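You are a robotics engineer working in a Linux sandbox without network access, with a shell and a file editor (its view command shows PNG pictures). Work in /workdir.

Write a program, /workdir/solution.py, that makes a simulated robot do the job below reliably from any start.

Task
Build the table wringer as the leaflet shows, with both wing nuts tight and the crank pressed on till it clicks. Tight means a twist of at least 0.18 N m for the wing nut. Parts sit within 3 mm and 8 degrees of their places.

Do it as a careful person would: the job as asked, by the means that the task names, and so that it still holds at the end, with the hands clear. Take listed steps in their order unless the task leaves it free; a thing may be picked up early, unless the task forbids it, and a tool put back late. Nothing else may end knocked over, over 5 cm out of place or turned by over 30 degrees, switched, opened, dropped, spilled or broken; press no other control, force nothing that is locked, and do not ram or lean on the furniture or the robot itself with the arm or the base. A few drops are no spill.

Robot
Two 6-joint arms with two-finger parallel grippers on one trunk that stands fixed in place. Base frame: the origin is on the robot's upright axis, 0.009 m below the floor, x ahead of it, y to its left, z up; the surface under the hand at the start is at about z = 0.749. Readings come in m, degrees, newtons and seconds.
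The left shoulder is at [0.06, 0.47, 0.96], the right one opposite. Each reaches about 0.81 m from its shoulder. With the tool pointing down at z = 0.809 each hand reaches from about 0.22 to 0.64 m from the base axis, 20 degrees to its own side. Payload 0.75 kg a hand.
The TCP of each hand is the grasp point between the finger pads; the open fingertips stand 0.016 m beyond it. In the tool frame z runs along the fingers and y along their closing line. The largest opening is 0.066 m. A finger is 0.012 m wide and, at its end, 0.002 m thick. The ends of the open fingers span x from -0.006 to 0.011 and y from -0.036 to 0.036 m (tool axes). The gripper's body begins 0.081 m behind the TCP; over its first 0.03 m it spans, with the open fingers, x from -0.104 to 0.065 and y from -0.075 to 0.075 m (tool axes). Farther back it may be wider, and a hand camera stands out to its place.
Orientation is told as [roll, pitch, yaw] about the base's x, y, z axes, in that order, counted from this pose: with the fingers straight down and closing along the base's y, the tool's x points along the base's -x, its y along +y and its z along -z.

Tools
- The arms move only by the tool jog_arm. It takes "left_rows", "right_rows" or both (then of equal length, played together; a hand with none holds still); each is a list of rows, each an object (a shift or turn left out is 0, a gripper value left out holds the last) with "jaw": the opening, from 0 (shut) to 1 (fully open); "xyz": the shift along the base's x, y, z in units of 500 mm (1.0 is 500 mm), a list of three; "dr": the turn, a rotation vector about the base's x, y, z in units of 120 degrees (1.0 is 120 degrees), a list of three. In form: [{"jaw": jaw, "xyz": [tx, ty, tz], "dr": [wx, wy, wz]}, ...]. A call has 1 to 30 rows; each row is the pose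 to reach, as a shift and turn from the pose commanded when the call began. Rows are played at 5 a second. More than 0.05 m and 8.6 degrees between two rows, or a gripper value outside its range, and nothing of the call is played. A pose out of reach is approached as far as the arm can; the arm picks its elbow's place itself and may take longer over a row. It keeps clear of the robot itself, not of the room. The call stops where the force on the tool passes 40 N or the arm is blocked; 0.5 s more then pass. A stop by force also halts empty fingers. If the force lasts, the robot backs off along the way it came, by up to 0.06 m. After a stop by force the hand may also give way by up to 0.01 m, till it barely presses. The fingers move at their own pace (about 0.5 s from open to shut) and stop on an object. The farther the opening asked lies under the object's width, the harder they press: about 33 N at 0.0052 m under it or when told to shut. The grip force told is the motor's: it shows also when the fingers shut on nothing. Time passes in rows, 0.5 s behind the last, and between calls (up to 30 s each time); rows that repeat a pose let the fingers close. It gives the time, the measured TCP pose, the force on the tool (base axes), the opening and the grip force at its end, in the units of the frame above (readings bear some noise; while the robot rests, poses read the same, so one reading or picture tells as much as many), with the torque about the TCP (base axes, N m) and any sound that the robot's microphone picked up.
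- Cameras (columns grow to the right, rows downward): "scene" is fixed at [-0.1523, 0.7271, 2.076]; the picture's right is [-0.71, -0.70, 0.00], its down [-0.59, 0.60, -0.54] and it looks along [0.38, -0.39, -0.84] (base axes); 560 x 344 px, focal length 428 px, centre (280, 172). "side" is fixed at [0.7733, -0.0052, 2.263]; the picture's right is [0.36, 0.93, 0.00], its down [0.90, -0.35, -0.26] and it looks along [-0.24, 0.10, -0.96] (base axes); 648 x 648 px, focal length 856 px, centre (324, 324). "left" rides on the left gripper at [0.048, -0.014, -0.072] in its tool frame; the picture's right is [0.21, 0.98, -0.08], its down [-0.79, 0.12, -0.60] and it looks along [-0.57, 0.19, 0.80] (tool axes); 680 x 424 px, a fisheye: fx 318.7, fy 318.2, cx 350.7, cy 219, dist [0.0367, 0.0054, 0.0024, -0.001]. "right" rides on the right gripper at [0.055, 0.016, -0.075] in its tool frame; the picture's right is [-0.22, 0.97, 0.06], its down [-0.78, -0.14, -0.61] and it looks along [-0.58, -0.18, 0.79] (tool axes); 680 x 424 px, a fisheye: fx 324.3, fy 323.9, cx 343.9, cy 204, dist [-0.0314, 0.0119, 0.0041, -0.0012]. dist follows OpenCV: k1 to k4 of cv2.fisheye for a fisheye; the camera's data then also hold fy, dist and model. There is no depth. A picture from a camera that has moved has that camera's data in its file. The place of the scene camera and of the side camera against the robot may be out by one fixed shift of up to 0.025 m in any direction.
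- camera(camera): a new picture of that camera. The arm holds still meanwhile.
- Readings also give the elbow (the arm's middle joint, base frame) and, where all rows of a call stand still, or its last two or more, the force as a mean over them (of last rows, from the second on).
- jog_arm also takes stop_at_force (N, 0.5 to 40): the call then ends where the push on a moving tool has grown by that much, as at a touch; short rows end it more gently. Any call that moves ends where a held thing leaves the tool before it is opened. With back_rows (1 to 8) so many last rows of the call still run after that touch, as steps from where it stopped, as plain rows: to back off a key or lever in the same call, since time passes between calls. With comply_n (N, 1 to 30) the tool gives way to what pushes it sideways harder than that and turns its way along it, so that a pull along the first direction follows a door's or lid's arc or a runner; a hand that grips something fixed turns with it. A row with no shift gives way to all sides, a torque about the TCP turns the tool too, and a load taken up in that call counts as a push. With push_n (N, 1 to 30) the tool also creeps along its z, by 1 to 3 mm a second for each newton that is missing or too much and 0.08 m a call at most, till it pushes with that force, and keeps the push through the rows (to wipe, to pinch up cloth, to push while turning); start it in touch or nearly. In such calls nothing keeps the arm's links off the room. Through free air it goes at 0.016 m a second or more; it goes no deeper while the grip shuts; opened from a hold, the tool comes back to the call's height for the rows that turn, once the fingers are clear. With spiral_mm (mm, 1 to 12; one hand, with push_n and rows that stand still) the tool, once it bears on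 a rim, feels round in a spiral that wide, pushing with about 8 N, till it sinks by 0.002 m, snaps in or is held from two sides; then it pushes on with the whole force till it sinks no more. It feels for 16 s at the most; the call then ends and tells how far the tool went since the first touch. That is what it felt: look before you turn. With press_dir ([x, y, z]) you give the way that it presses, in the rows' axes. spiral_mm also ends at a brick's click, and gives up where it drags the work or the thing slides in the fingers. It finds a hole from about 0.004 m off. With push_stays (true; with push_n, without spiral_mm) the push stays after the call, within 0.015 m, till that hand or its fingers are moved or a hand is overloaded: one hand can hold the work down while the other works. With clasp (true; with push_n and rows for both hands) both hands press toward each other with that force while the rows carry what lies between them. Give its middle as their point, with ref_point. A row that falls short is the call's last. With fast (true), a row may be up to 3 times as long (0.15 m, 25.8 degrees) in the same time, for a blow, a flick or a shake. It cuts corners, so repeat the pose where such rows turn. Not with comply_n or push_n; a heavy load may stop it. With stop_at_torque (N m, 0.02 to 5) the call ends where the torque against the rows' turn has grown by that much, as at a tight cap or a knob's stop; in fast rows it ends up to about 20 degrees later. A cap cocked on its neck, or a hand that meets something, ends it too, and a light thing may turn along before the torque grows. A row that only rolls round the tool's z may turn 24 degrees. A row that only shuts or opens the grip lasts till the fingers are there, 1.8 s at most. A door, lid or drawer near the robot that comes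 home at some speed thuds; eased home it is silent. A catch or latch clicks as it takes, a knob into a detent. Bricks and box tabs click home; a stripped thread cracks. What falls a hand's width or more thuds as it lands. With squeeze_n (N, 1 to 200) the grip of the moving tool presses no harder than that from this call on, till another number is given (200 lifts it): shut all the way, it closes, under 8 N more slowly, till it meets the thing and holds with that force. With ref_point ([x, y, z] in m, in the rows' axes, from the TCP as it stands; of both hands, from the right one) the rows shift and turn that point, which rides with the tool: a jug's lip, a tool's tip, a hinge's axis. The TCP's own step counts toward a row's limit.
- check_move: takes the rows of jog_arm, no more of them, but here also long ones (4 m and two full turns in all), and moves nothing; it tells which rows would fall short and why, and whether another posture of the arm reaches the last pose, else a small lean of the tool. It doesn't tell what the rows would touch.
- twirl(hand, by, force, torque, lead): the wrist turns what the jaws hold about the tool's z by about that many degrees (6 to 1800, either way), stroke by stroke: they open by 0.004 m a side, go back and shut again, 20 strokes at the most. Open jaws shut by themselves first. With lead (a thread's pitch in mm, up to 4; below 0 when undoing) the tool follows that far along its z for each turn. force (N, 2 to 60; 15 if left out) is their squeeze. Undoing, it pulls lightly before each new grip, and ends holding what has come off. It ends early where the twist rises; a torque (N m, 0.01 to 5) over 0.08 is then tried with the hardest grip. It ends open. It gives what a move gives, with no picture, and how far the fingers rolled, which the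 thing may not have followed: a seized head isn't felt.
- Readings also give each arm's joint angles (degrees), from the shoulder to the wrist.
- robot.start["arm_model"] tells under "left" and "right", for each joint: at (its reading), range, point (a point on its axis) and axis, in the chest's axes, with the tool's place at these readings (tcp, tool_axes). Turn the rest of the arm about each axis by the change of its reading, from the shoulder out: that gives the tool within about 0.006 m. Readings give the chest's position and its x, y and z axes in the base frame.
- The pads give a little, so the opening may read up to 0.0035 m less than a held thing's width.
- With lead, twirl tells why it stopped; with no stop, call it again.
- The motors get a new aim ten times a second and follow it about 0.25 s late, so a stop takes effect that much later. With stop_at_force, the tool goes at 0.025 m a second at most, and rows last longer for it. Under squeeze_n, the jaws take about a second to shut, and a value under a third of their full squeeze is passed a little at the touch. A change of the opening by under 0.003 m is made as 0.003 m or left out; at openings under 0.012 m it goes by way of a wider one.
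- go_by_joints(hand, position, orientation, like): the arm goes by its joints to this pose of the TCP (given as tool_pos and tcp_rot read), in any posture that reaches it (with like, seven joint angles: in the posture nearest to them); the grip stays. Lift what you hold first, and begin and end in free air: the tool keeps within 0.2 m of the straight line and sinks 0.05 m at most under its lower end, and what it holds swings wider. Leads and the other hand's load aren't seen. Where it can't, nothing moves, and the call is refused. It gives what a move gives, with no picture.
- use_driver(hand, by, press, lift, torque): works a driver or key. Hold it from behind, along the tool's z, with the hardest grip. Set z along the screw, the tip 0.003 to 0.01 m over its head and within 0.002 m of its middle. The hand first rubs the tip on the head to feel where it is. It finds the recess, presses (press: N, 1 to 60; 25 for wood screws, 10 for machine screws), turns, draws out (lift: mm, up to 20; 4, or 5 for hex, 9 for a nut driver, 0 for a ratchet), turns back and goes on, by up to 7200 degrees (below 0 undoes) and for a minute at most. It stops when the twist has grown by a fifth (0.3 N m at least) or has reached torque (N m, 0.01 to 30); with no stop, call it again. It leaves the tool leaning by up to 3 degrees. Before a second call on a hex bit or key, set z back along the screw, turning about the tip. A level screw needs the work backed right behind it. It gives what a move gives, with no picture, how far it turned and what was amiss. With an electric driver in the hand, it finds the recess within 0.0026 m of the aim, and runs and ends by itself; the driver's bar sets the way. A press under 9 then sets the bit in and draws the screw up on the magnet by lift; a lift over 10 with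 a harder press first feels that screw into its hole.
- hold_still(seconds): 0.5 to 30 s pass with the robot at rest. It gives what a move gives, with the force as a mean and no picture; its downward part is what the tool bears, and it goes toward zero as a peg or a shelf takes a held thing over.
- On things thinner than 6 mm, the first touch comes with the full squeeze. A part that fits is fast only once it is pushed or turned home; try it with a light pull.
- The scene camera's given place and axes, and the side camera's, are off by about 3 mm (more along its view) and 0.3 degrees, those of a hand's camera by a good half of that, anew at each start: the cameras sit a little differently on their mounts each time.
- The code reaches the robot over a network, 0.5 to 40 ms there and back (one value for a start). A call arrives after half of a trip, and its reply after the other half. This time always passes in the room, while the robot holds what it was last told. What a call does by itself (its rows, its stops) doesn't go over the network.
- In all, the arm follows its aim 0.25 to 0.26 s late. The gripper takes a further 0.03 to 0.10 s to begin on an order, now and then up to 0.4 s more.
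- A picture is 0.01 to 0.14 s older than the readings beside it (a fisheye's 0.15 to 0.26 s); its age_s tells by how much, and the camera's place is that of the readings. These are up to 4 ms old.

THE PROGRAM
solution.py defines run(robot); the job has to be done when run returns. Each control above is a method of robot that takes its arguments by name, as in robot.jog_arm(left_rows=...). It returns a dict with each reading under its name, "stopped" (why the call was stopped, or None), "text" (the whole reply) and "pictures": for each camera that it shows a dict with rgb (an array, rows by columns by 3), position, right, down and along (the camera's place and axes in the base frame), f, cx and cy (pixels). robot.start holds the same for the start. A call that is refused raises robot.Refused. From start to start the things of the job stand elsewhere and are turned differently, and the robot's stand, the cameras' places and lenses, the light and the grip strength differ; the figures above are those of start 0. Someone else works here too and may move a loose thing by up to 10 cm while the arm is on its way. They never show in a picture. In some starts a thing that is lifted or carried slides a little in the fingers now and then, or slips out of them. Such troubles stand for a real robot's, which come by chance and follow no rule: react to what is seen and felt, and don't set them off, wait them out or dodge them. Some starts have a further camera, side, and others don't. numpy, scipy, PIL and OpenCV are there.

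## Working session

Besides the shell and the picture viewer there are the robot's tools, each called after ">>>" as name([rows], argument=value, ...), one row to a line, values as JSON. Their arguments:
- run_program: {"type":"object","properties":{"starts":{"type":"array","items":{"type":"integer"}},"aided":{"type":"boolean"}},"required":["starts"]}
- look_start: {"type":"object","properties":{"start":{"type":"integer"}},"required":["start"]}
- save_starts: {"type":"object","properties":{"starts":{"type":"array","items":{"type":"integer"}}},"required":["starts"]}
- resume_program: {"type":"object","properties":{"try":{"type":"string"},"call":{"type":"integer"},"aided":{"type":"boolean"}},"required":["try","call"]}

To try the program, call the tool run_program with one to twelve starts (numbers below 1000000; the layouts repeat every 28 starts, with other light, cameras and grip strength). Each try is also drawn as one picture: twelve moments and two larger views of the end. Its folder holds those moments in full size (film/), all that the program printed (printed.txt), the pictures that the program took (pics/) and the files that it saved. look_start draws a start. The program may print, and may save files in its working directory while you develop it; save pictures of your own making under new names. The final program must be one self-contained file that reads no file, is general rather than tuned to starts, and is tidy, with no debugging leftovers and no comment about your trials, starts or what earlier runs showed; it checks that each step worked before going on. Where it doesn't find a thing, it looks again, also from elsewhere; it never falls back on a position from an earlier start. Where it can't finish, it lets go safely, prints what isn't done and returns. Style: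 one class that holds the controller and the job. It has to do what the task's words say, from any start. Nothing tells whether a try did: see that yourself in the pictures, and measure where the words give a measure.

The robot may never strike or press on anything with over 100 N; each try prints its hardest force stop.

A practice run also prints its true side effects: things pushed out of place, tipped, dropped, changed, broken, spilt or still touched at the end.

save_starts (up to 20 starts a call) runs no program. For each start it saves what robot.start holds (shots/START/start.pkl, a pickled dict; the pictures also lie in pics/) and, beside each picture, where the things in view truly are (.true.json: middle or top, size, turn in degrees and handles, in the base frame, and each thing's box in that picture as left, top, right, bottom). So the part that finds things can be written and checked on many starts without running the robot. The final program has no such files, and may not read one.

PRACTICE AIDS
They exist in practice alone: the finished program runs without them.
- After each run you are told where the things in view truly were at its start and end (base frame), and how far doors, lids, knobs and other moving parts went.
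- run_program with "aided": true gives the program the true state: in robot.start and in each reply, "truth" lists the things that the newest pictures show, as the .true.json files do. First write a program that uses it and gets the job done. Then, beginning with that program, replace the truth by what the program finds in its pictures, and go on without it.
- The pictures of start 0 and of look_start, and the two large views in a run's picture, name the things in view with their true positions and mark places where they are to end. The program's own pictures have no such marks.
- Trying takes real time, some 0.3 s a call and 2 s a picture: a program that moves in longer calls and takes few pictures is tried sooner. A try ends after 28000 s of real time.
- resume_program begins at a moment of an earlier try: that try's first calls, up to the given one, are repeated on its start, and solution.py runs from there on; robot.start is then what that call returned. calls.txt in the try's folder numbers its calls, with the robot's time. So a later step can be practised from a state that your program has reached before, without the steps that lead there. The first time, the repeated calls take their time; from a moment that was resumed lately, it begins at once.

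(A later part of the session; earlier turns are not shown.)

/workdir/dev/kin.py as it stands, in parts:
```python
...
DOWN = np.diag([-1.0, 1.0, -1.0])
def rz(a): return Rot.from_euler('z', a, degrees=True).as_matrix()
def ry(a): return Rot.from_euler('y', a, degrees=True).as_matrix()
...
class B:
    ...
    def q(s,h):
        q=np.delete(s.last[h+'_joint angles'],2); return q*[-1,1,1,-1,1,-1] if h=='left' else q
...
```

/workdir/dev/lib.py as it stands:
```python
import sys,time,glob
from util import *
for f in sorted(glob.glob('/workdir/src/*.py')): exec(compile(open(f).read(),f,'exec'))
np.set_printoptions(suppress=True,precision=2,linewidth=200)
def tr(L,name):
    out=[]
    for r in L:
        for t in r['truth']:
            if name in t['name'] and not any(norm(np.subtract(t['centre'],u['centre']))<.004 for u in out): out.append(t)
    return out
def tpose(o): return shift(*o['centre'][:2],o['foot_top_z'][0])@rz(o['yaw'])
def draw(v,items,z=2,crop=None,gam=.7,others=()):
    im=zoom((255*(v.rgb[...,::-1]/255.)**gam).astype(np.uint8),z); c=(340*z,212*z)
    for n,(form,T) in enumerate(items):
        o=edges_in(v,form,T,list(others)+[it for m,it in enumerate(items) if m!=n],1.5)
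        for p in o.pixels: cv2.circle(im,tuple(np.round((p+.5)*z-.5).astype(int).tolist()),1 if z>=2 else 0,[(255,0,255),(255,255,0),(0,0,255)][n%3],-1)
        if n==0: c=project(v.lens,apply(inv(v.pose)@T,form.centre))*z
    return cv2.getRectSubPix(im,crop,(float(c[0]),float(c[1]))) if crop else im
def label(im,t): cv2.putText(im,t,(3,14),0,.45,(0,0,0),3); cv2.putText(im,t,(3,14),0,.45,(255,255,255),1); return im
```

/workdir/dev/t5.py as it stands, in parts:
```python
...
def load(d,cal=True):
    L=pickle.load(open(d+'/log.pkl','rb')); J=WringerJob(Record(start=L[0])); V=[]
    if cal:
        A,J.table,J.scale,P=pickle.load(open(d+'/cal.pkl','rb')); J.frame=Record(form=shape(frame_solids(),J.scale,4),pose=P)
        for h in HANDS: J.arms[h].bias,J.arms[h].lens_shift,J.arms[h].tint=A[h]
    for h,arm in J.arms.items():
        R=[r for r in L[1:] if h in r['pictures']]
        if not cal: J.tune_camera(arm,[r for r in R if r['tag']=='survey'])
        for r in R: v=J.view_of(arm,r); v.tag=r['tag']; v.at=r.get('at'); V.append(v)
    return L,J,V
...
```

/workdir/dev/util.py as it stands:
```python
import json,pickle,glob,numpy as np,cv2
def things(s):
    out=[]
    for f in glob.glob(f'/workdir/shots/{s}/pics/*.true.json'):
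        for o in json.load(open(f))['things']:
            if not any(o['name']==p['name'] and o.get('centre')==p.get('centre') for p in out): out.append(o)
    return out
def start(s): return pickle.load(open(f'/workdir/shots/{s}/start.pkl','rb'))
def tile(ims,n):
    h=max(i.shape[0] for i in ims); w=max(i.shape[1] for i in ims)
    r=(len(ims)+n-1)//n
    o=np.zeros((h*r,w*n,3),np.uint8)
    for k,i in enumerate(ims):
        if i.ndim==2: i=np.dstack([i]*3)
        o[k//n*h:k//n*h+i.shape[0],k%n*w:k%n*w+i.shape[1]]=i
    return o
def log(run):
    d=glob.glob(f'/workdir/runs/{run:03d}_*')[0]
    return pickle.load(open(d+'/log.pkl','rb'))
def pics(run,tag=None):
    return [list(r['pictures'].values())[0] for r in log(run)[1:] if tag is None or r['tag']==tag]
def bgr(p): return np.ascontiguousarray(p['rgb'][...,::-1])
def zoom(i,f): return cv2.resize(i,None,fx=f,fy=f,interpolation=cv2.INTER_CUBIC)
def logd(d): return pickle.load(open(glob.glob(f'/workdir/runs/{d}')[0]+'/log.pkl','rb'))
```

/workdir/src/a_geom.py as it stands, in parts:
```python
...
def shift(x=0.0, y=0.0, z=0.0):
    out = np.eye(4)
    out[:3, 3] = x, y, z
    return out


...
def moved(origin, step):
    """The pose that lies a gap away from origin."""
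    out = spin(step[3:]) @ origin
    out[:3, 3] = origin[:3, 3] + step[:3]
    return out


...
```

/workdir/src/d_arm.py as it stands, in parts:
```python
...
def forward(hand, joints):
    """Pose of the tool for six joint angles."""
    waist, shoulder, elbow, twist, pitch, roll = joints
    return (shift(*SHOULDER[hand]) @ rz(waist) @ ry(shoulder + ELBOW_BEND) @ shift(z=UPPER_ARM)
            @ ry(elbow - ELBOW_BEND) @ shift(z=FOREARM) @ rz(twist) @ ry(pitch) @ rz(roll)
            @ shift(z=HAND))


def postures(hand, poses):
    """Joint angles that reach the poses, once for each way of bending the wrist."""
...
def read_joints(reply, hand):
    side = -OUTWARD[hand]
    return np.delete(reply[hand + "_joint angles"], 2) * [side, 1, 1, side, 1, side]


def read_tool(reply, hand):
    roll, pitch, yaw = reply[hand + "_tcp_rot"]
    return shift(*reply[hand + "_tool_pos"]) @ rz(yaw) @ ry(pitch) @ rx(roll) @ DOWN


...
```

View /workdir/start0/pics/000_side.png

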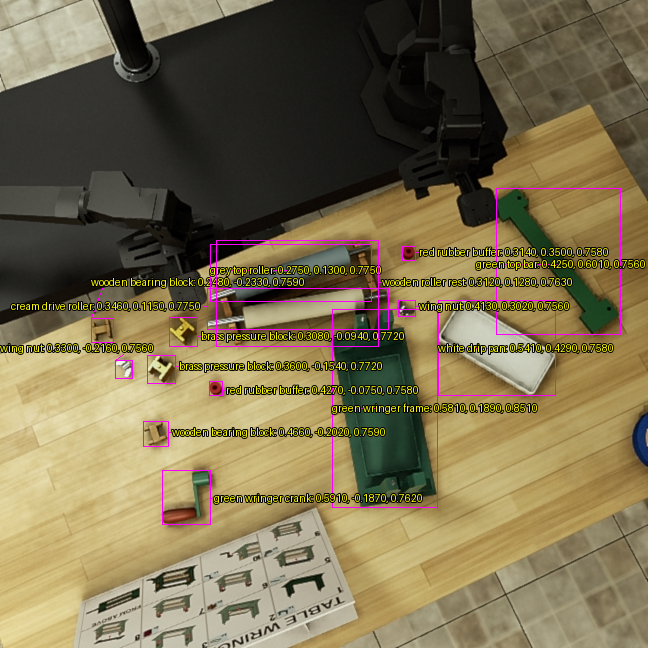

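View /workdir/start0/pics/000_scene.png

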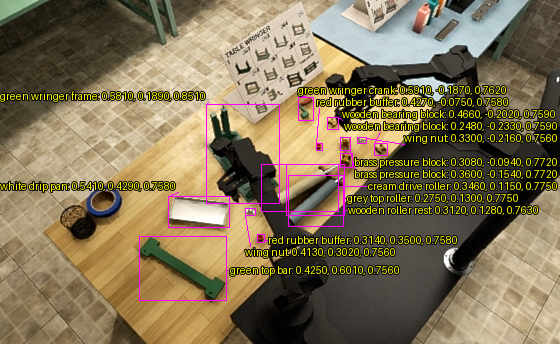

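```bash
cd /workdir && cat dev/t10.py dev/plan_view.py; python -c "
import sys; sys.path.insert(0,'dev')
from util import *
for o in things(0): print(o)
"
```

```text
from t5 import *
ims=[]
for d in [d for d in DIRS if '010' in d][:10]:
    L,J,V=load(d); V=[v for v in V if v.tag=='survey']; G=grid(.005,J.table); C=[];W=[];O=[]
    for v in V:
        s=apply(inv(v.pose),G); px=project(v.lens,s); W.append(sample(v.clear,px)*np.minimum(.4/norm(s),1.3)**4*(norm(s)<.8)); t=J.arms[v.hand].tint
        C.append(sample(v.rgb,px)/np.exp([t[0]+t[2],t[2],t[1]+t[2]])*[190,170,140]); O.append(odds_at(v,px,1))
    W=np.array(W); im=((np.array(C)*W[...,None]).sum(0)/(W.sum(0)[...,None]+1e-6)).clip(0,255).astype(np.uint8)
    o=((np.array(O)*W).sum(0)/(W.sum(0)+1e-6)*255).astype(np.uint8)
    ims+=[label(np.ascontiguousarray(im[::-1,::-1,::-1]),d[-2:]),o[::-1,::-1]]
cv2.imwrite('a.png',zoom(tile(ims,4),1.2))
from util import *
col={'frame':(0,140,0),'pan':(255,255,255),'bearing':(40,90,160),'brass':(0,215,255),'buffer':(0,0,255),'cream':(180,230,240),'grey':(150,130,110),'top bar':(60,220,60),'nut':(255,0,255),'crank':(255,160,0),'rest':(30,60,110),'leaflet':(200,200,200)}
ims=[]
S=260
def px(x,y): return (int((1.0-y)*S),int((0.98-x)*S))
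for s in range(28):
    T=things(s)
    if s<12 and not any('leaflet' in o['name'] for o in T): T=T+[o for o in things(s+28) if 'leaflet' in o['name']]
    im=np.full((int(0.95*S),int(1.65*S),3),50,np.uint8); im[0]=255; im[:,0]=255
    far=[]
    for sy in (.47,-.47):
        for r in (.55,.68): cv2.circle(im,px(.06,sy),int(r*S),(110,110,110),1)
    for o in T:
        k=[c for c in col if c in o['name']][0]; c=np.array(o['centre'][:2]); a,b=o['size'][:2]
        d=min(np.hypot(c[0]-.06,c[1]-sy) for sy in (.47,-.47))
        if d>0.6 and k not in('leaflet',): far.append('%s %.2f'%(k,d))
        if k in('cream','grey'): continue
        if k=='crank': b=o['size'][2]
        t=np.radians(o['yaw']); u=np.array([np.cos(t),np.sin(t)]); v=np.array([-u[1],u[0]])
        P=[c+i*a/2*u+j*b/2*v for i,j in((1,1),(1,-1),(-1,-1),(-1,1))]
        cv2.fillPoly(im,[np.array([px(*p) for p in P])],col[k])
        if k=='frame': cv2.circle(im,px(*(c+u*a*.44)),4,(0,0,255),-1)
    cv2.putText(im,str(s),(5,20),0,.7,(0,255,255),2); ims.append(im); print(s,far)
cv2.imwrite('a.png',tile(ims,4))
{'name': 'green wringer frame', 'centre': [0.581, 0.189, 0.851], 'size': [0.309, 0.135, 0.205], 'yaw': 168.0, 'tilt': 0, 'foot_top_z': [0.749, 0.954], 'box': [332, 309, 437, 507]}
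{'name': 'white drip pan', 'centre': [0.541, 0.429, 0.758], 'size': [0.199, 0.09, 0.018], 'yaw': 36.0, 'tilt': 0, 'foot_top_z': [0.749, 0.767], 'box': [438, 300, 555, 395]}
{'name': 'wooden bearing block', 'centre': [0.248, -0.233, 0.759], 'size': [0.031, 0.034, 0.02], 'yaw': 80.0, 'tilt': 0, 'foot_top_z': [0.749, 0.769], 'box': [91, 318, 113, 342]}
{'name': 'wooden bearing block', 'centre': [0.466, -0.202, 0.759], 'size': [0.031, 0.034, 0.02], 'yaw': 179.0, 'tilt': 0, 'foot_top_z': [0.749, 0.769], 'box': [143, 421, 168, 446]}
{'name': 'brass pressure block', 'centre': [0.308, -0.094, 0.772], 'size': [0.031, 0.034, 0.046], 'yaw': -63.0, 'tilt': 0, 'foot_top_z': [0.749, 0.795], 'box': [169, 317, 197, 346]}
{'name': 'brass pressure block', 'centre': [0.36, -0.154, 0.772], 'size': [0.031, 0.034, 0.046], 'yaw': 34.0, 'tilt': 0, 'foot_top_z': [0.749, 0.795], 'box': [147, 355, 175, 383]}
{'name': 'red rubber buffer', 'centre': [0.314, 0.35, 0.758], 'size': [0.021, 0.021, 0.019], 'yaw': 101.0, 'tilt': 0, 'foot_top_z': [0.749, 0.768], 'box': [402, 246, 415, 260]}
{'name': 'red rubber buffer', 'centre': [0.427, -0.075, 0.758], 'size': [0.021, 0.021, 0.019], 'yaw': 125.0, 'tilt': 0, 'foot_top_z': [0.749, 0.768], 'box': [209, 381, 222, 395]}
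{'name': 'cream drive roller', 'centre': [0.346, 0.115, 0.775], 'size': [0.04, 0.04, 0.334], 'yaw': -11.0, 'tilt': 90, 'foot_top_z': [0.751, 0.798], 'box': [207, 288, 388, 329]}
{'name': 'grey top roller', 'centre': [0.275, 0.13, 0.775], 'size': [0.04, 0.04, 0.311], 'yaw': 178.0, 'tilt': 90, 'foot_top_z': [0.751, 0.798], 'box': [210, 244, 371, 301]}
{'name': 'green top bar', 'centre': [0.425, 0.601, 0.756], 'size': [0.309, 0.062, 0.014], 'yaw': 13.0, 'tilt': 0, 'foot_top_z': [0.749, 0.763], 'box': [496, 188, 620, 334]}
{'name': 'wing nut', 'centre': [0.33, -0.216, 0.756], 'size': [0.014, 0.036, 0.021], 'yaw': -71.0, 'tilt': 90, 'foot_top_z': [0.749, 0.763], 'box': [115, 360, 132, 378]}
{'name': 'wing nut', 'centre': [0.413, 0.302, 0.756], 'size': [0.014, 0.036, 0.021], 'yaw': 124.0, 'tilt': 90, 'foot_top_z': [0.749, 0.763], 'box': [398, 300, 415, 316]}
{'name': 'green wringer crank', 'centre': [0.591, -0.187, 0.762], 'size': [0.081, 0.026, 0.088], 'yaw': -12.0, 'tilt': 86, 'foot_top_z': [0.741, 0.782], 'box': [162, 470, 210, 524]}
{'name': 'wooden roller rest', 'centre': [0.312, 0.128, 0.763], 'size': [0.281, 0.115, 0.028], 'yaw': -92.0, 'tilt': 0, 'foot_top_z': [0.749, 0.777], 'box': [216, 240, 378, 346]}
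```

```bash
cd /workdir/dev && python plan_view.py > /dev/null && cat > m1.py <<'E'
from lib import *
def grav(h,q):
    # rough gravity torque per joint from point masses
    def U(q):
        a=shift(*SHOULDER[h])@rz(q[0])@ry(q[1]+ELBOW_BEND); e=a@shift(z=UPPER_ARM)@ry(q[2]-ELBOW_BEND); T=forward(h,q)
        return 9.81*(.8*(a@shift(z=.2))[2,3]+.75*(e@shift(z=.19))[2,3]+.75*(T@shift(-.015,0,-.125))[2,3])
    return np.array([(U(q+.01*e)-U(q))/np.radians(.01) for e in np.eye(6)])
def data(d,h):
    M=[m for m in pickle.load(open(d+'/moves.pkl','rb')) if m[0]==h]; out=[]; prev=None
    for _,tag,C,r in M:
        qr=read_joints(r,h); near=lambda T:min(postures(h,T),key=lambda q:abs(q-qr).max())
        qc=near(C); q=qr
        if prev is not None and not r['stopped']: out.append((qc-prev,q-qc,grav(h,q),qc))
        prev=qc
    return [np.array(x) for x in zip(*out)]
if __name__=='__main__':
  for d in sorted(glob.glob('/workdir/runs/010_*'))[1:6]:
    for h in HANDS:
        D,L,G,Q=data(d,h); s=d[-2:]+h[0]+' n%d'%len(D)
        for j in range(6):
            k=abs(D[:,j])>2; sg=np.sign(D[k,j]); 
            if k.sum()<5: s+=' | -'; continue
            A=np.column_stack([np.ones(k.sum()),-sg]+([G[k,j],-sg*abs(G[k,j])] if j in(1,2,4) else []))
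            x=np.linalg.lstsq(A,L[k,j],rcond=None)[0]; s+=' | '+' '.join('%.2f'%v for v in x)+' ±%.2f'%np.std(A@x-L[k,j])
        print(s)
E
python m1.py
```

```text
57l n23 | 0.42 0.13 ±0.18 | 0.40 -0.06 -0.02 0.11 ±0.34 | 1.51 -3.03 0.50 0.94 ±0.77 | - | 0.83 0.34 6.00 0.81 ±0.44 | 0.22 0.03 ±0.28
57r n29 | -0.55 0.10 ±0.33 | -0.95 0.97 -0.24 0.03 ±0.62 | -3.12 -10.07 -0.54 2.87 ±0.87 | - | 1.27 0.18 2.33 -0.72 ±0.49 | -0.50 0.11 ±0.60
60l n29 | 0.28 0.06 ±0.23 | -0.57 0.27 -0.15 0.10 ±0.43 | -6.54 -7.41 -1.83 2.11 ±0.63 | - | 0.36 0.18 3.27 0.45 ±0.38 | 0.19 0.04 ±0.35
60r n20 | -0.60 0.03 ±0.33 | -0.02 -0.03 -0.11 0.16 ±0.47 | 6.14 -8.41 2.01 2.41 ±0.55 | - | 1.17 -0.36 0.86 2.75 ±0.43 | -0.49 -0.01 ±0.29
62l n23 | 0.31 0.08 ±0.27 | -0.43 0.32 -0.18 0.08 ±0.45 | -0.57 -4.38 0.06 1.30 ±0.44 | - | 0.77 -0.14 0.26 4.11 ±0.38 | 0.26 0.15 ±0.35
62r n20 | -0.50 0.08 ±0.17 | -0.44 0.57 -0.19 0.05 ±0.39 | -7.48 -10.29 -1.80 2.94 ±0.35 | - | 0.89 0.13 1.40 0.15 ±0.39 | -0.40 -0.25 ±0.53
65l n23 | 0.17 0.06 ±0.28 | -0.70 0.42 -0.20 0.07 ±0.22 | -1.20 -2.02 -0.36 0.71 ±0.37 | - | 0.19 0.41 1.39 -1.02 ±0.25 | 0.13 0.09 ±0.38
65r n26 | -0.84 0.14 ±0.24 | -1.33 1.15 -0.28 -0.02 ±0.55 | 1.48 -3.64 0.74 1.14 ±0.56 | - | 1.88 0.08 4.78 2.52 ±0.54 | -0.78 0.02 ±0.68
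70l n23 | 0.23 0.05 ±0.28 | -0.67 0.75 -0.21 0.02 ±0.29 | 0.27 -2.47 0.18 0.85 ±0.40 | - | 0.67 0.48 3.69 -0.68 ±0.36 | 0.21 -0.05 ±0.46
70r n26 | -0.62 -0.02 ±0.20 | -0.57 0.95 -0.18 0.02 ±0.49 | 0.20 -5.61 0.40 1.67 ±0.63 | - | 1.48 0.41 4.39 -0.30 ±0.50 | -0.52 -0.03 ±0.59
```

```bash
cd /workdir/dev && cat > m2.py <<'E'
from m1 import *
d='/workdir/runs/010_start65'
for h,tag,C,r in [m for m in pickle.load(open(d+'/moves.pkl','rb')) if m[0]=='right'][:14]:
    qr=read_joints(r,h); near=lambda T:min(postures(h,T),key=lambda q:abs(q-qr).max())
    print(near(C).round(0),qr-near(C),gap(read_tool(r,h),C)*[1e3,1e3,1e3,57.3,57.3,57.3],(gap(read_tool(r,h),forward(h,qr))*1e3)[:3].round(1),r['stopped'])
E
python m2.py
```

```text
[ -5. -19. 106.   0.  98.   0.] [-1.2   1.15 -2.3   0.9   1.65 -1.2 ] [ 3.81 -2.38  6.6   1.04  0.41  0.01] [ 0.  -0.  -0.4] None
[-22.  13.  69.  -0.  93.   0.] [-0.9   0.36 -1.22  1.4   1.56 -0.8 ] [-1.76 -1.27  3.2   1.46  0.16  0.11] [ 0.2  0.1 -0.4] None
[-10. -17. 105.  -0. 107. -25.] [-1.3   1.02 -2.43  1.1   2.02 -0.7 ] [ 3.24 -1.8   8.1   1.46  0.34 -0.63] [ 0.4  0.2 -0.3] None
[ 15. -13. 101.   0. 106.   0.] [-1.3  -0.43 -0.51  1.    1.64 -0.9 ] [-4.12 -3.22  5.4   1.06  0.9  -0.34] [-0.  -0.  -0.1] None
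[ 55.   8.  76.   0. 107.  25.] [-0.4 -0.2 -0.5  0.9  0.7  0. ] [-1.09 -0.59  3.8   0.59  0.61 -0.27] [ 0.1  0.2 -0.2] None
[50. 20. 59. -0. 91.  0.] [-0.4   0.05 -0.42  1.3   1.47 -0.4 ] [-3.17 -2.16  1.6   0.06  1.63  0.21] [0.2 0.1 0.4] None
[ 25.  21.  58.  -0.  89. -20.] [-0.7   0.92 -2.25  1.5   2.63 -0.4 ] [-0.95 -1.81  2.9   0.74  1.69 -0.08] [ 0.2 -0.3 -0.4] None
[  5.  20.  59.   0. 111.  -0.] [-0.6   1.81 -2.07  1.3   1.66 -0.4 ] [ 2.9  -0.11 -2.9   1.25  1.42  0.04] [-0.2 -0.1 -0. ] None
[ 34. -15. 102.   0.  93.   0.] [-1.18  0.54 -1.49  1.3   1.75 -1.2 ] [ 0.78 -0.97  5.    0.7   1.3   0.02] [ 0.2  0.1 -0.2] None
[ 33.   3. 134.   0.  43.  14.] [-0.98 -2.25 -0.06  1.6   1.61 -2.4 ] [-0.28 -1.18 11.06  1.26  0.03  0.33] [-0.3 -0.2 -0.2] None
[ 34. -15. 102.   0.  93.   0.] [-0.78  0.54  0.11  1.2   0.55 -0.3 ] [-0.62 -0.27 -3.1   0.4   1.58 -0.49] [0.5 0.  0.1] None
[ 14. -17. 104.   0.  93.   0.] [-0.6   0.69 -1.79  1.3   1.4  -0.8 ] [2.2  2.24 6.1  1.21 0.52 0.3 ] [ 0.4  0.  -0. ] None
[ 15.  -1. 135.  -0.  46. -59.] [-1.06 -1.56 -0.81  1.5   3.08 -1.88] [-1.77 -1.32 10.46  1.02  0.95 -0.18] [-0.   0.2 -0.1] None
[ 14. -17. 104.  -0.  93.   0.] [-0.9   0.49 -0.79  1.2   1.5  -0.9 ] [-1.4  -0.26  1.7   0.89  1.36  0.09] [ 0.2  0.2 -0.2] None
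```

View /workdir/dev/a.png

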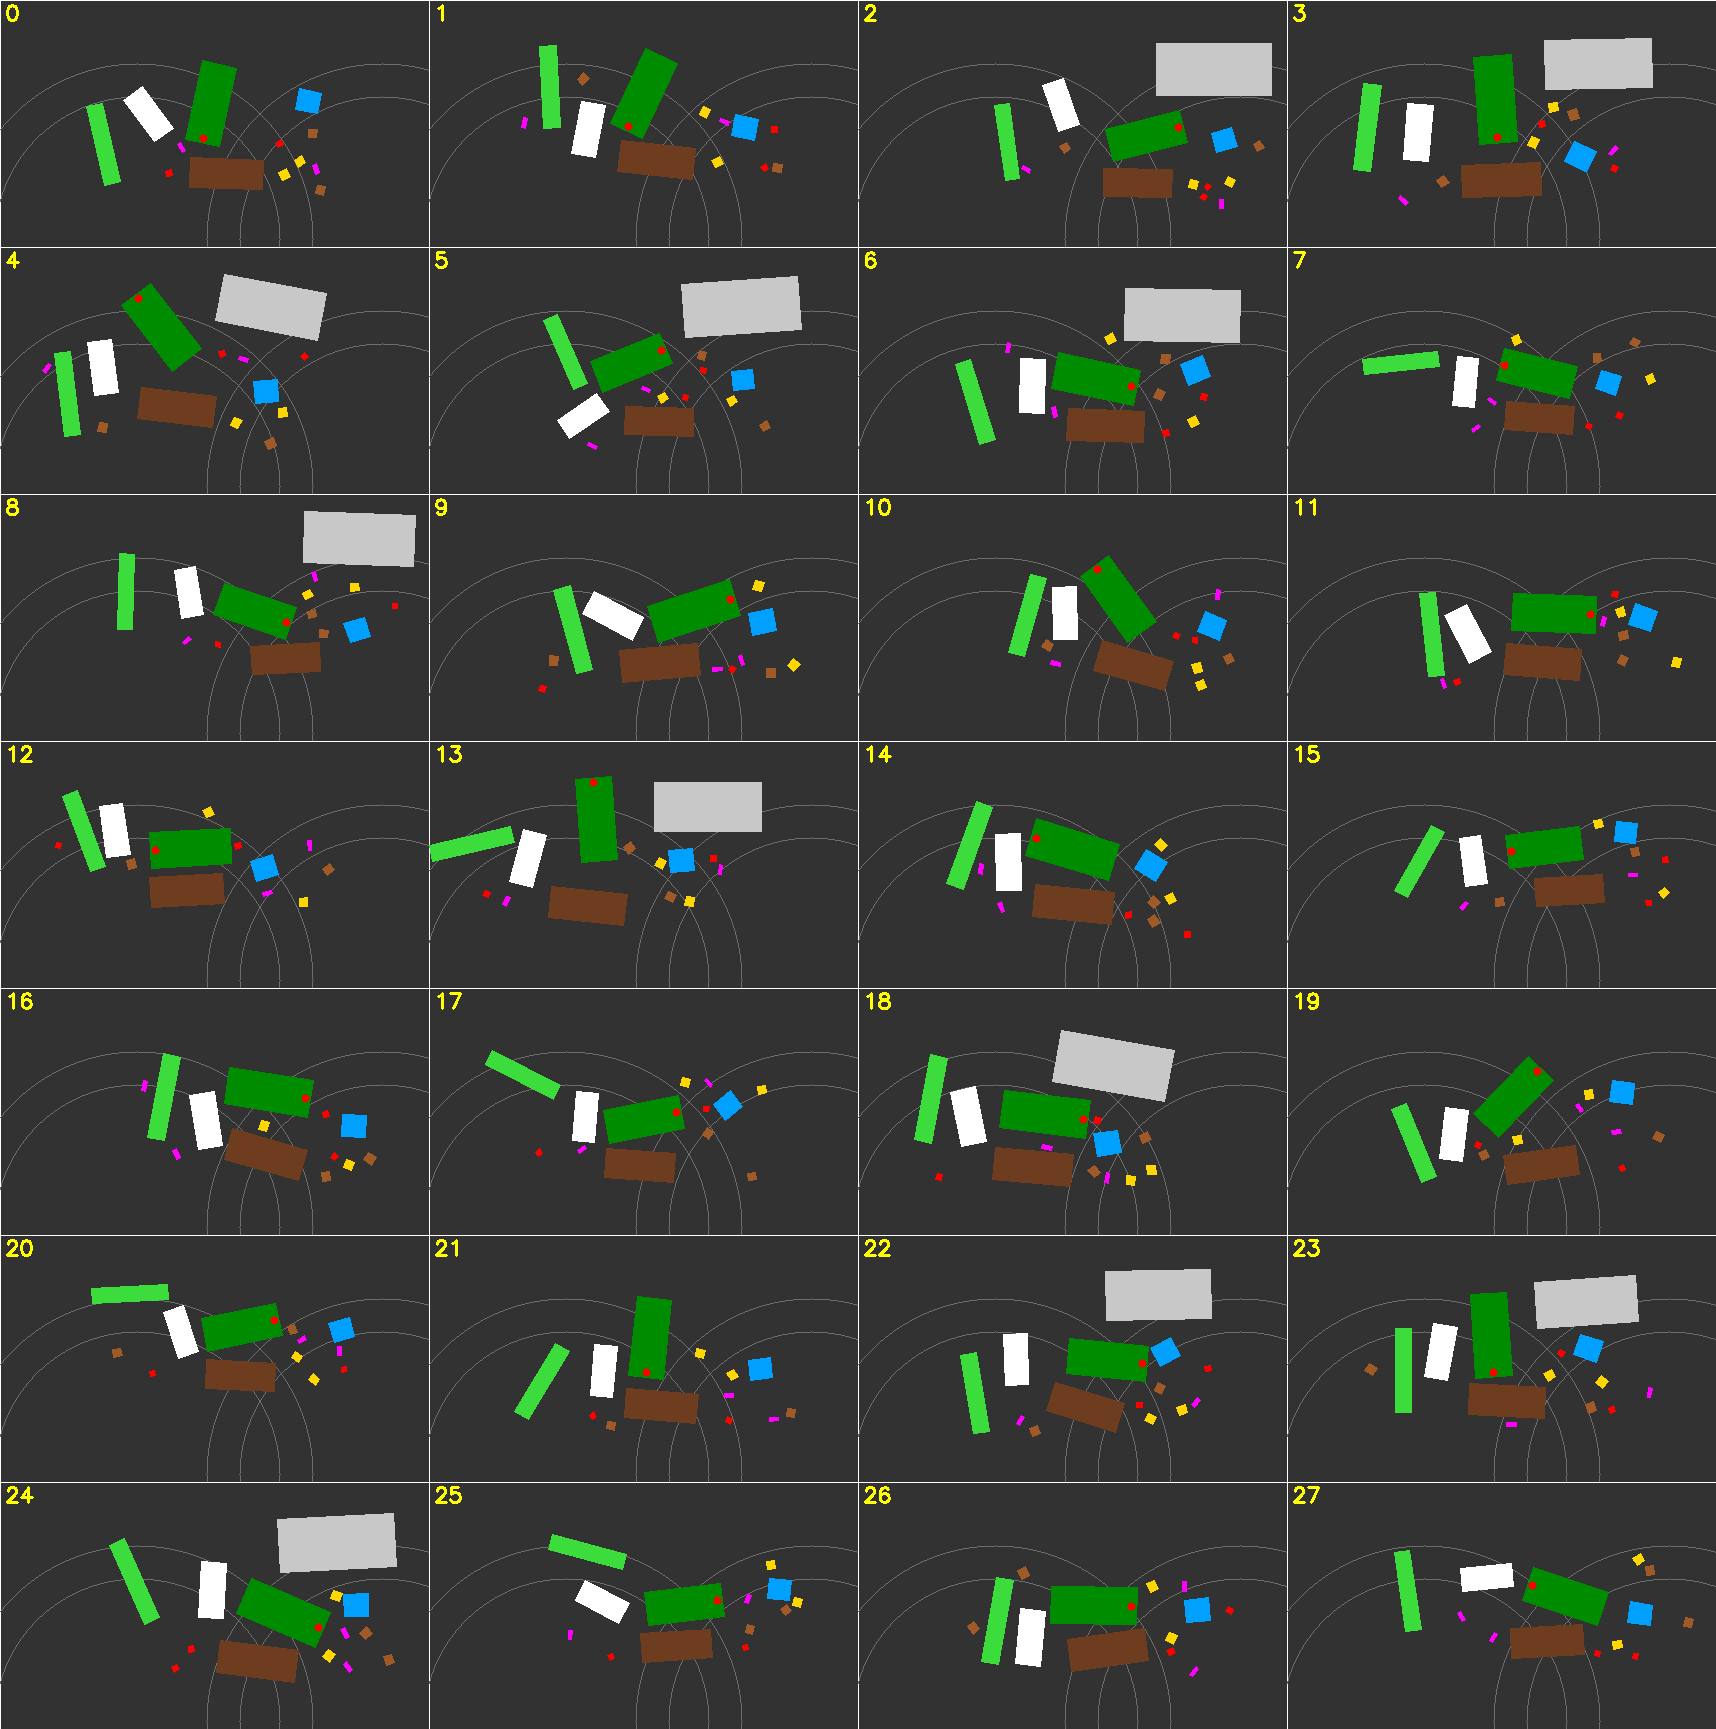

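```bash
cd /workdir/dev && cat > m3.py <<'E'
from m1 import *
from scipy.optimize import least_squares
for d in sorted(glob.glob('/workdir/runs/010_*'))[1:7]:
  S=pickle.load(open(d+'/log.pkl','rb'))[0]; MV=pickle.load(open(d+'/moves.pkl','rb'))
  for h in HANDS:
    M=[m for m in MV if m[0]==h]; 
    if any(m[3]['stopped'] for m in M): M=M[:[bool(m[3]['stopped']) for m in M].index(True)]
    QR=np.array([read_joints(m[3],h) for m in M]); G=np.array([grav(h,q) for q in QR])[1:]
    def res(o,show=False):
        QC=np.array([min(postures(h,moved(m[2],o)),key=lambda q:abs(q-qr).max()) for m,qr in zip(M,QR)]); D=np.diff(QC,axis=0); L=(QR-QC)[1:]; R=[]; s=''
        for j in range(6):
            k=abs(D[:,j])>3; sg=np.sign(D[k,j])
            if j==3: R.append(L[:,3]*.3); continue
            A=np.column_stack([-sg]+([G[k,j],-sg*(abs(G[k,j])-abs(G[k,j]).mean())] if j in(1,2,4) else []))
            x=np.linalg.lstsq(A,L[k,j],rcond=None)[0]; R.append(A@x-L[k,j]); s+=' | '+' '.join('%.2f'%v for v in x)+' ±%.2f'%np.std(R[-1])
        return s if show else np.concatenate(R)
    o=least_squares(res,np.zeros(6),x_scale=1e-2).x
    print(d[-2:]+h[0],(o*[1e3,1e3,1e3,57.3,57.3,57.3]).round(1),S[h+'_tcp_rot'],res(o,True))
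print(G[:3])
E
python m3.py
```

```text
57l [-3.9  1.1  5.   0.   0.1 -0.2] [0.7, 0.7, -0.1]  | 0.15 ±0.23 | 0.65 -0.18 0.05 ±0.32 | 0.44 0.08 0.51 ±0.55 | 0.45 4.17 0.42 ±0.32 | 0.07 ±0.41
57r [ 1.2  0.4  8.3  0.8 -0.2  0.1] [-0.8, 0.6, 0.5]  | 0.11 ±0.27 | 0.76 -0.11 0.01 ±0.43 | 0.63 -0.11 1.33 ±0.64 | 0.26 -0.16 -1.39 ±0.57 | 0.09 ±0.52
60l [ 0.9  0.9  6.2 -0.  -0.7 -0. ] [0.4, 0.8, -0.1]  | 0.09 ±0.24 | 0.60 -0.09 0.08 ±0.28 | 0.52 -0.28 0.02 ±0.45 | 0.38 4.85 2.42 ±0.27 | 0.01 ±0.23
60r [-1.2 -0.9  7.3  0.4  0.2  0.3] [-1.0, 0.5, 0.2]  | -0.01 ±0.26 | 0.74 -0.14 0.07 ±0.28 | 0.26 -0.02 0.65 ±0.29 | 0.14 0.15 0.89 ±0.42 | 0.01 ±0.26
62l [ 0.8 -0.8  7.8 -0.4 -0.6 -0.2] [0.8, 0.6, -0.2]  | 0.09 ±0.29 | 0.61 -0.13 0.07 ±0.17 | 0.54 -0.14 0.14 ±0.29 | 0.32 0.33 2.77 ±0.29 | 0.15 ±0.38
62r [ 0.9 -0.2  4.3  0.2  0.1  0.2] [-0.7, 0.5, 0.2]  | -0.00 ±0.16 | 0.66 -0.09 0.07 ±0.23 | 0.55 -0.06 0.51 ±0.37 | 0.23 1.91 -0.84 ±0.45 | -0.23 ±0.48
65l [-0.9  0.9  1.4  0.1  0.1 -0. ] [0.3, 0.8, 0.0]  | 0.06 ±0.29 | 0.55 -0.09 0.10 ±0.25 | 0.55 -0.06 0.32 ±0.35 | 0.32 2.30 -0.50 ±0.25 | 0.07 ±0.40
65r [-0.3 -1.1 10.3  0.8  0.1  0.1] [-1.0, 0.5, 0.3]  | 0.10 ±0.20 | 0.69 -0.14 0.18 ±0.28 | 0.61 -0.16 -0.02 ±0.44 | 0.35 1.56 -2.06 ±0.56 | 0.06 ±0.49
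70l [ 0.2  1.6  2.6  0.4  0.1 -0.1] [0.5, 0.7, 0.0]  | 0.02 ±0.27 | 0.71 -0.07 0.06 ±0.26 | 0.66 -0.08 0.79 ±0.41 | 0.42 4.47 -0.16 ±0.35 | -0.06 ±0.40
70r [-0.6 -1.9  5.8  0.2  0.5  0.1] [-0.8, 0.6, 0.3]  | -0.09 ±0.17 | 0.82 -0.12 0.03 ±0.32 | 0.51 0.06 0.93 ±0.52 | 0.44 2.74 -2.27 ±0.52 | -0.08 ±0.63
71l [ 0.1  0.9  5.3  0.  -0.4  0.1] [0.7, 0.6, -0.2]  | -0.09 ±0.30 | 0.65 -0.14 0.07 ±0.23 | 0.47 -0.05 0.36 ±0.60 | 0.28 0.67 -2.19 ±0.58 | -0.12 ±0.35
71r [ 1.  -0.   5.8  0.5 -0.2  0.1] [-0.8, 0.5, 0.2]  | -0.01 ±0.17 | 0.77 -0.09 0.10 ±0.30 | 0.67 -0.19 0.34 ±0.58 | 0.33 1.81 2.35 ±0.50 | -0.01 ±0.36
[[ 0.   -6.19 -3.73  0.01 -0.15 -0.  ]
 [ 0.   -3.09 -3.55  0.06  0.05 -0.01]
 [ 0.   -3.35 -3.56  0.01  0.04 -0.  ]]
```

```bash
cd /workdir
ls runs | tr '\n' ' '; grep -v '^pic' runs/009_start13/out.txt | sed -e 's/ M .* w / w /' -e 's/ q \[.*\] / /' | cut -c1-190 | head -40
```

```text
002_start1 004_start2 005_start2 006_start18 007_start13 008_start10 008_start12 008_start17 008_start20 008_start3 008_start8 009_start13 009_start18 009_start2 010_start56 010_start57 010_start60 010_start62 010_start65 010_start70 010_start71 010_start74 010_start75 010_start78 010_start80 010_start83  r t 3.0 p [ 0.3004 -0.3991  1.0855] err [0.4 0.9 5.5] dq [-0.26  0.14 -1.23  0.6   0.99 -0.06] F [3.7, 1.8, 2.2] w 0.0661 0.1 None []
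 l t 5.9 p [0.5383 0.3242 1.0264] err [-1.2 -1.3 -1.8] dq [ 0.17  1.14 -1.67 -0.8   1.93 -0.23] F [-7.8, 3.0, -3.3] w 0.0661 0.0 None []
 l t 7.9 p [0.5388 0.3246 0.8914] err [-0.7 -0.9  3.2] dq [ 0.17  0.36 -1.22 -0.8   1.76  0.27] F [0.7, -1.0, 2.5] w 0.0661 0.1 None []
grip l t 9.3 p [0.5405 0.3247 0.8904] err [ 1.  -0.8  2.2] dq [ 0.27  0.46 -1.32 -0.9   1.36  0.47] F [0.5, 0.9, -0.3] w 0.0207 32.8 None []
 l t 10.5 p [0.5404 0.3245 0.8907] err [  0.9  11.  -13.5] dq [ 1.47  1.66 -0.19 -0.6   0.53  3.57] F [5.3, 1.4, -17.2] w 0.0211 33.4 None []
>> 1 [ 0.9 -1.   2.5] [5.3, 1.4, -17.2] 0.0211 [0.678, 0.356, 0.855] 4.0 0.962 True
 l t 11.5 p [0.5407 0.3243 0.8908] err [  1.2  22.8 -13.4] dq [ 2.56  1.15  0.63 -0.1   0.42  4.16] F [-1.4, 6.5, -14.4] w 0.0211 33.1 None []
>> 2 [ 1.2 -1.2  2.6] [-1.4, 6.5, -14.4] 0.0211 [0.678, 0.356, 0.855] 4.0 0.962 True
 l t 12.4 p [0.5409 0.3178 0.8909] err [  1.4  28.3 -13.3] dq [2.93 1.07 0.67 0.3  0.96 3.13] F [-4.8, 8.4, -14.4] w 0.0211 32.8 None []
>> 3 [ 1.4 -7.7  2.7] [-4.8, 8.4, -14.4] 0.0211 [0.677, 0.353, 0.855] 5.0 0.962 True
 l t 13.4 p [0.5415 0.3078 0.8911] err [  2.   30.3 -13.1] dq [3.07 1.01 0.75 0.5  1.14 2.37] F [-5.9, 9.1, -12.4] w 0.0211 33.1 None []
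>> 4 [  2.  -17.7   2.9] [-5.9, 9.1, -12.4] 0.0211 [0.677, 0.348, 0.855] 7.0 0.962 True
 l t 14.5 p [0.5428 0.2968 0.8912] err [  3.3  31.3 -13. ] dq [3.1  1.08 0.78 0.7  1.14 2.4 ] F [-9.2, 9.9, -11.5] w 0.0211 32.8 None []
>> 5 [  3.3 -28.7   3. ] [-9.2, 9.9, -11.5] 0.0211 [0.676, 0.343, 0.855] 9.0 0.962 True
 l t 15.5 p [0.544  0.2861 0.8909] err [  4.5  32.6 -13.3] dq [3.3  1.06 0.66 0.6  1.17 2.4 ] F [-5.1, 10.1, -7.9] w 0.0212 32.7 None []
>> 6 [  4.5 -39.4   2.7] [-5.1, 10.1, -7.9] 0.0212 [0.675, 0.337, 0.855] 11.0 0.962 True
 l t 16.4 p [0.5452 0.277  0.8909] err [  5.7  35.5 -13.3] dq [3.58 1.16 0.62 0.4  1.32 2.98] F [-6.1, 11.9, -6.3] w 0.0212 33.1 None []
>> 7 [  5.7 -48.5   2.7] [-6.1, 11.9, -6.3] 0.0212 [0.675, 0.333, 0.855] 13.0 0.962 True
 l t 17.4 p [0.5472 0.2644 0.8908] err [  7.7  34.9 -13.4] dq [3.54 1.15 0.48 0.6  1.17 2.44] F [-7.7, 11.6, -11.1] w 0.0212 32.0 None []
>> 8 [  7.7 -61.1   2.6] [-7.7, 11.6, -11.1] 0.0212 [0.674, 0.327, 0.855] 16.0 0.962 True
 l t 18.3 p [0.5491 0.2559 0.8907] err [  9.6  38.4 -13.5] dq [3.87 0.93 0.95 0.7  0.81 3.67] F [-4.5, 11.8, -4.9] w 0.0211 32.5 None []
>> 9 [  9.6 -69.6   2.5] [-4.5, 11.8, -4.9] 0.0211 [0.673, 0.323, 0.855] 17.0 0.962 True
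 l t 19.2 p [0.551  0.2465 0.8908] err [ 11.5  41.  -13.4] dq [4.08 0.98 0.99 0.9  0.93 3.08] F [-7.0, 12.5, -9.6] w 0.0211 32.9 None []
>> 10 [ 11.5 -79.    2.6] [-7.0, 12.5, -9.6] 0.0211 [0.673, 0.318, 0.855] 19.0 0.962 True
 l t 20.2 p [0.5536 0.2359 0.8902] err [ 14.1  42.4 -14. ] dq [4.27 1.18 0.43 0.9  1.09 3.07] F [-6.6, 13.2, -11.1] w 0.0211 32.9 None []
>> 11 [ 14.1 -89.6   2. ] [-6.6, 13.2, -11.1] 0.0211 [0.673, 0.313, 0.855] 21.0 0.962 True
 l t 21.1 p [0.5566 0.2261 0.8899] err [ 17.1  44.6 -14.3] dq [4.53 1.28 0.37 0.9  1.05 3.23] F [-7.2, 14.3, -10.9] w 0.0211 32.9 None []
>> 12 [ 17.1 -99.4   1.7] [-7.2, 14.3, -10.9] 0.0211 [0.672, 0.308, 0.855] 23.0 0.962 True
 l t 22.1 p [0.5591 0.2184 0.8902] err [ 19.6  48.9 -14. ] dq [4.97 0.72 1.43 1.   0.26 3.47] F [-8.4, 16.9, -8.5] w 0.0211 33.1 None []
>> 13 [  19.6 -107.1    2. ] [-8.4, 16.9, -8.5] 0.0211 [0.672, 0.303, 0.855] 25.0 0.962 True
 l t 23.0 p [0.5622 0.2095 0.89  ] err [ 22.7  52.  -14.2] dq [5.29 0.68 1.53 1.2  0.18 3.29] F [-8.3, 16.3, -10.5] w 0.0212 32.6 None []
>> 14 [  22.7 -116.     1.8] [-8.3, 16.3, -10.5] 0.0212 [0.673, 0.299, 0.855] 27.0 0.962 True
 l t 24.1 p [0.5656 0.2011 0.8897] err [ 26.1  55.6 -14.5] dq [5.69 0.92 1.02 1.1  0.56 3.19] F [2.4, 12.4, -3.4] w 0.0212 33.2 None []
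>> 15 [  26.1 -124.4    1.5] [2.4, 12.4, -3.4] 0.0212 [0.673, 0.294, 0.855] 28.0 0.962 True
 l t 25.1 p [0.5696 0.1911 0.8892] err [ 30.1  57.6 -15. ] dq [ 5.96  1.53 -0.13  1.2   1.    2.56] F [5.8, 11.5, 0.8] w 0.0212 32.5 None []
>> 16 [  30.1 -134.4    1. ] [5.8, 11.5, 0.8] 0.0212 [0.673, 0.289, 0.855] 30.0 0.962 True
 l t 27.1 p [0.5694 0.1913 0.8893] err [-0.2  0.2  0.1] dq [ 0.2   0.37 -0.79 -0.41  0.6   1.03] F [-2.0, -0.2, 2.3] w 0.0211 32.9 None []
 l t 28.4 p [0.5678 0.1913 0.886 ] err [-1.8  0.2 -3.2] dq [ 0.2   0.77 -0.89 -0.91  1.    0.13] F [-7.1, 3.5, -0.6] w 0.0661 0.1 None []
NO IK
```

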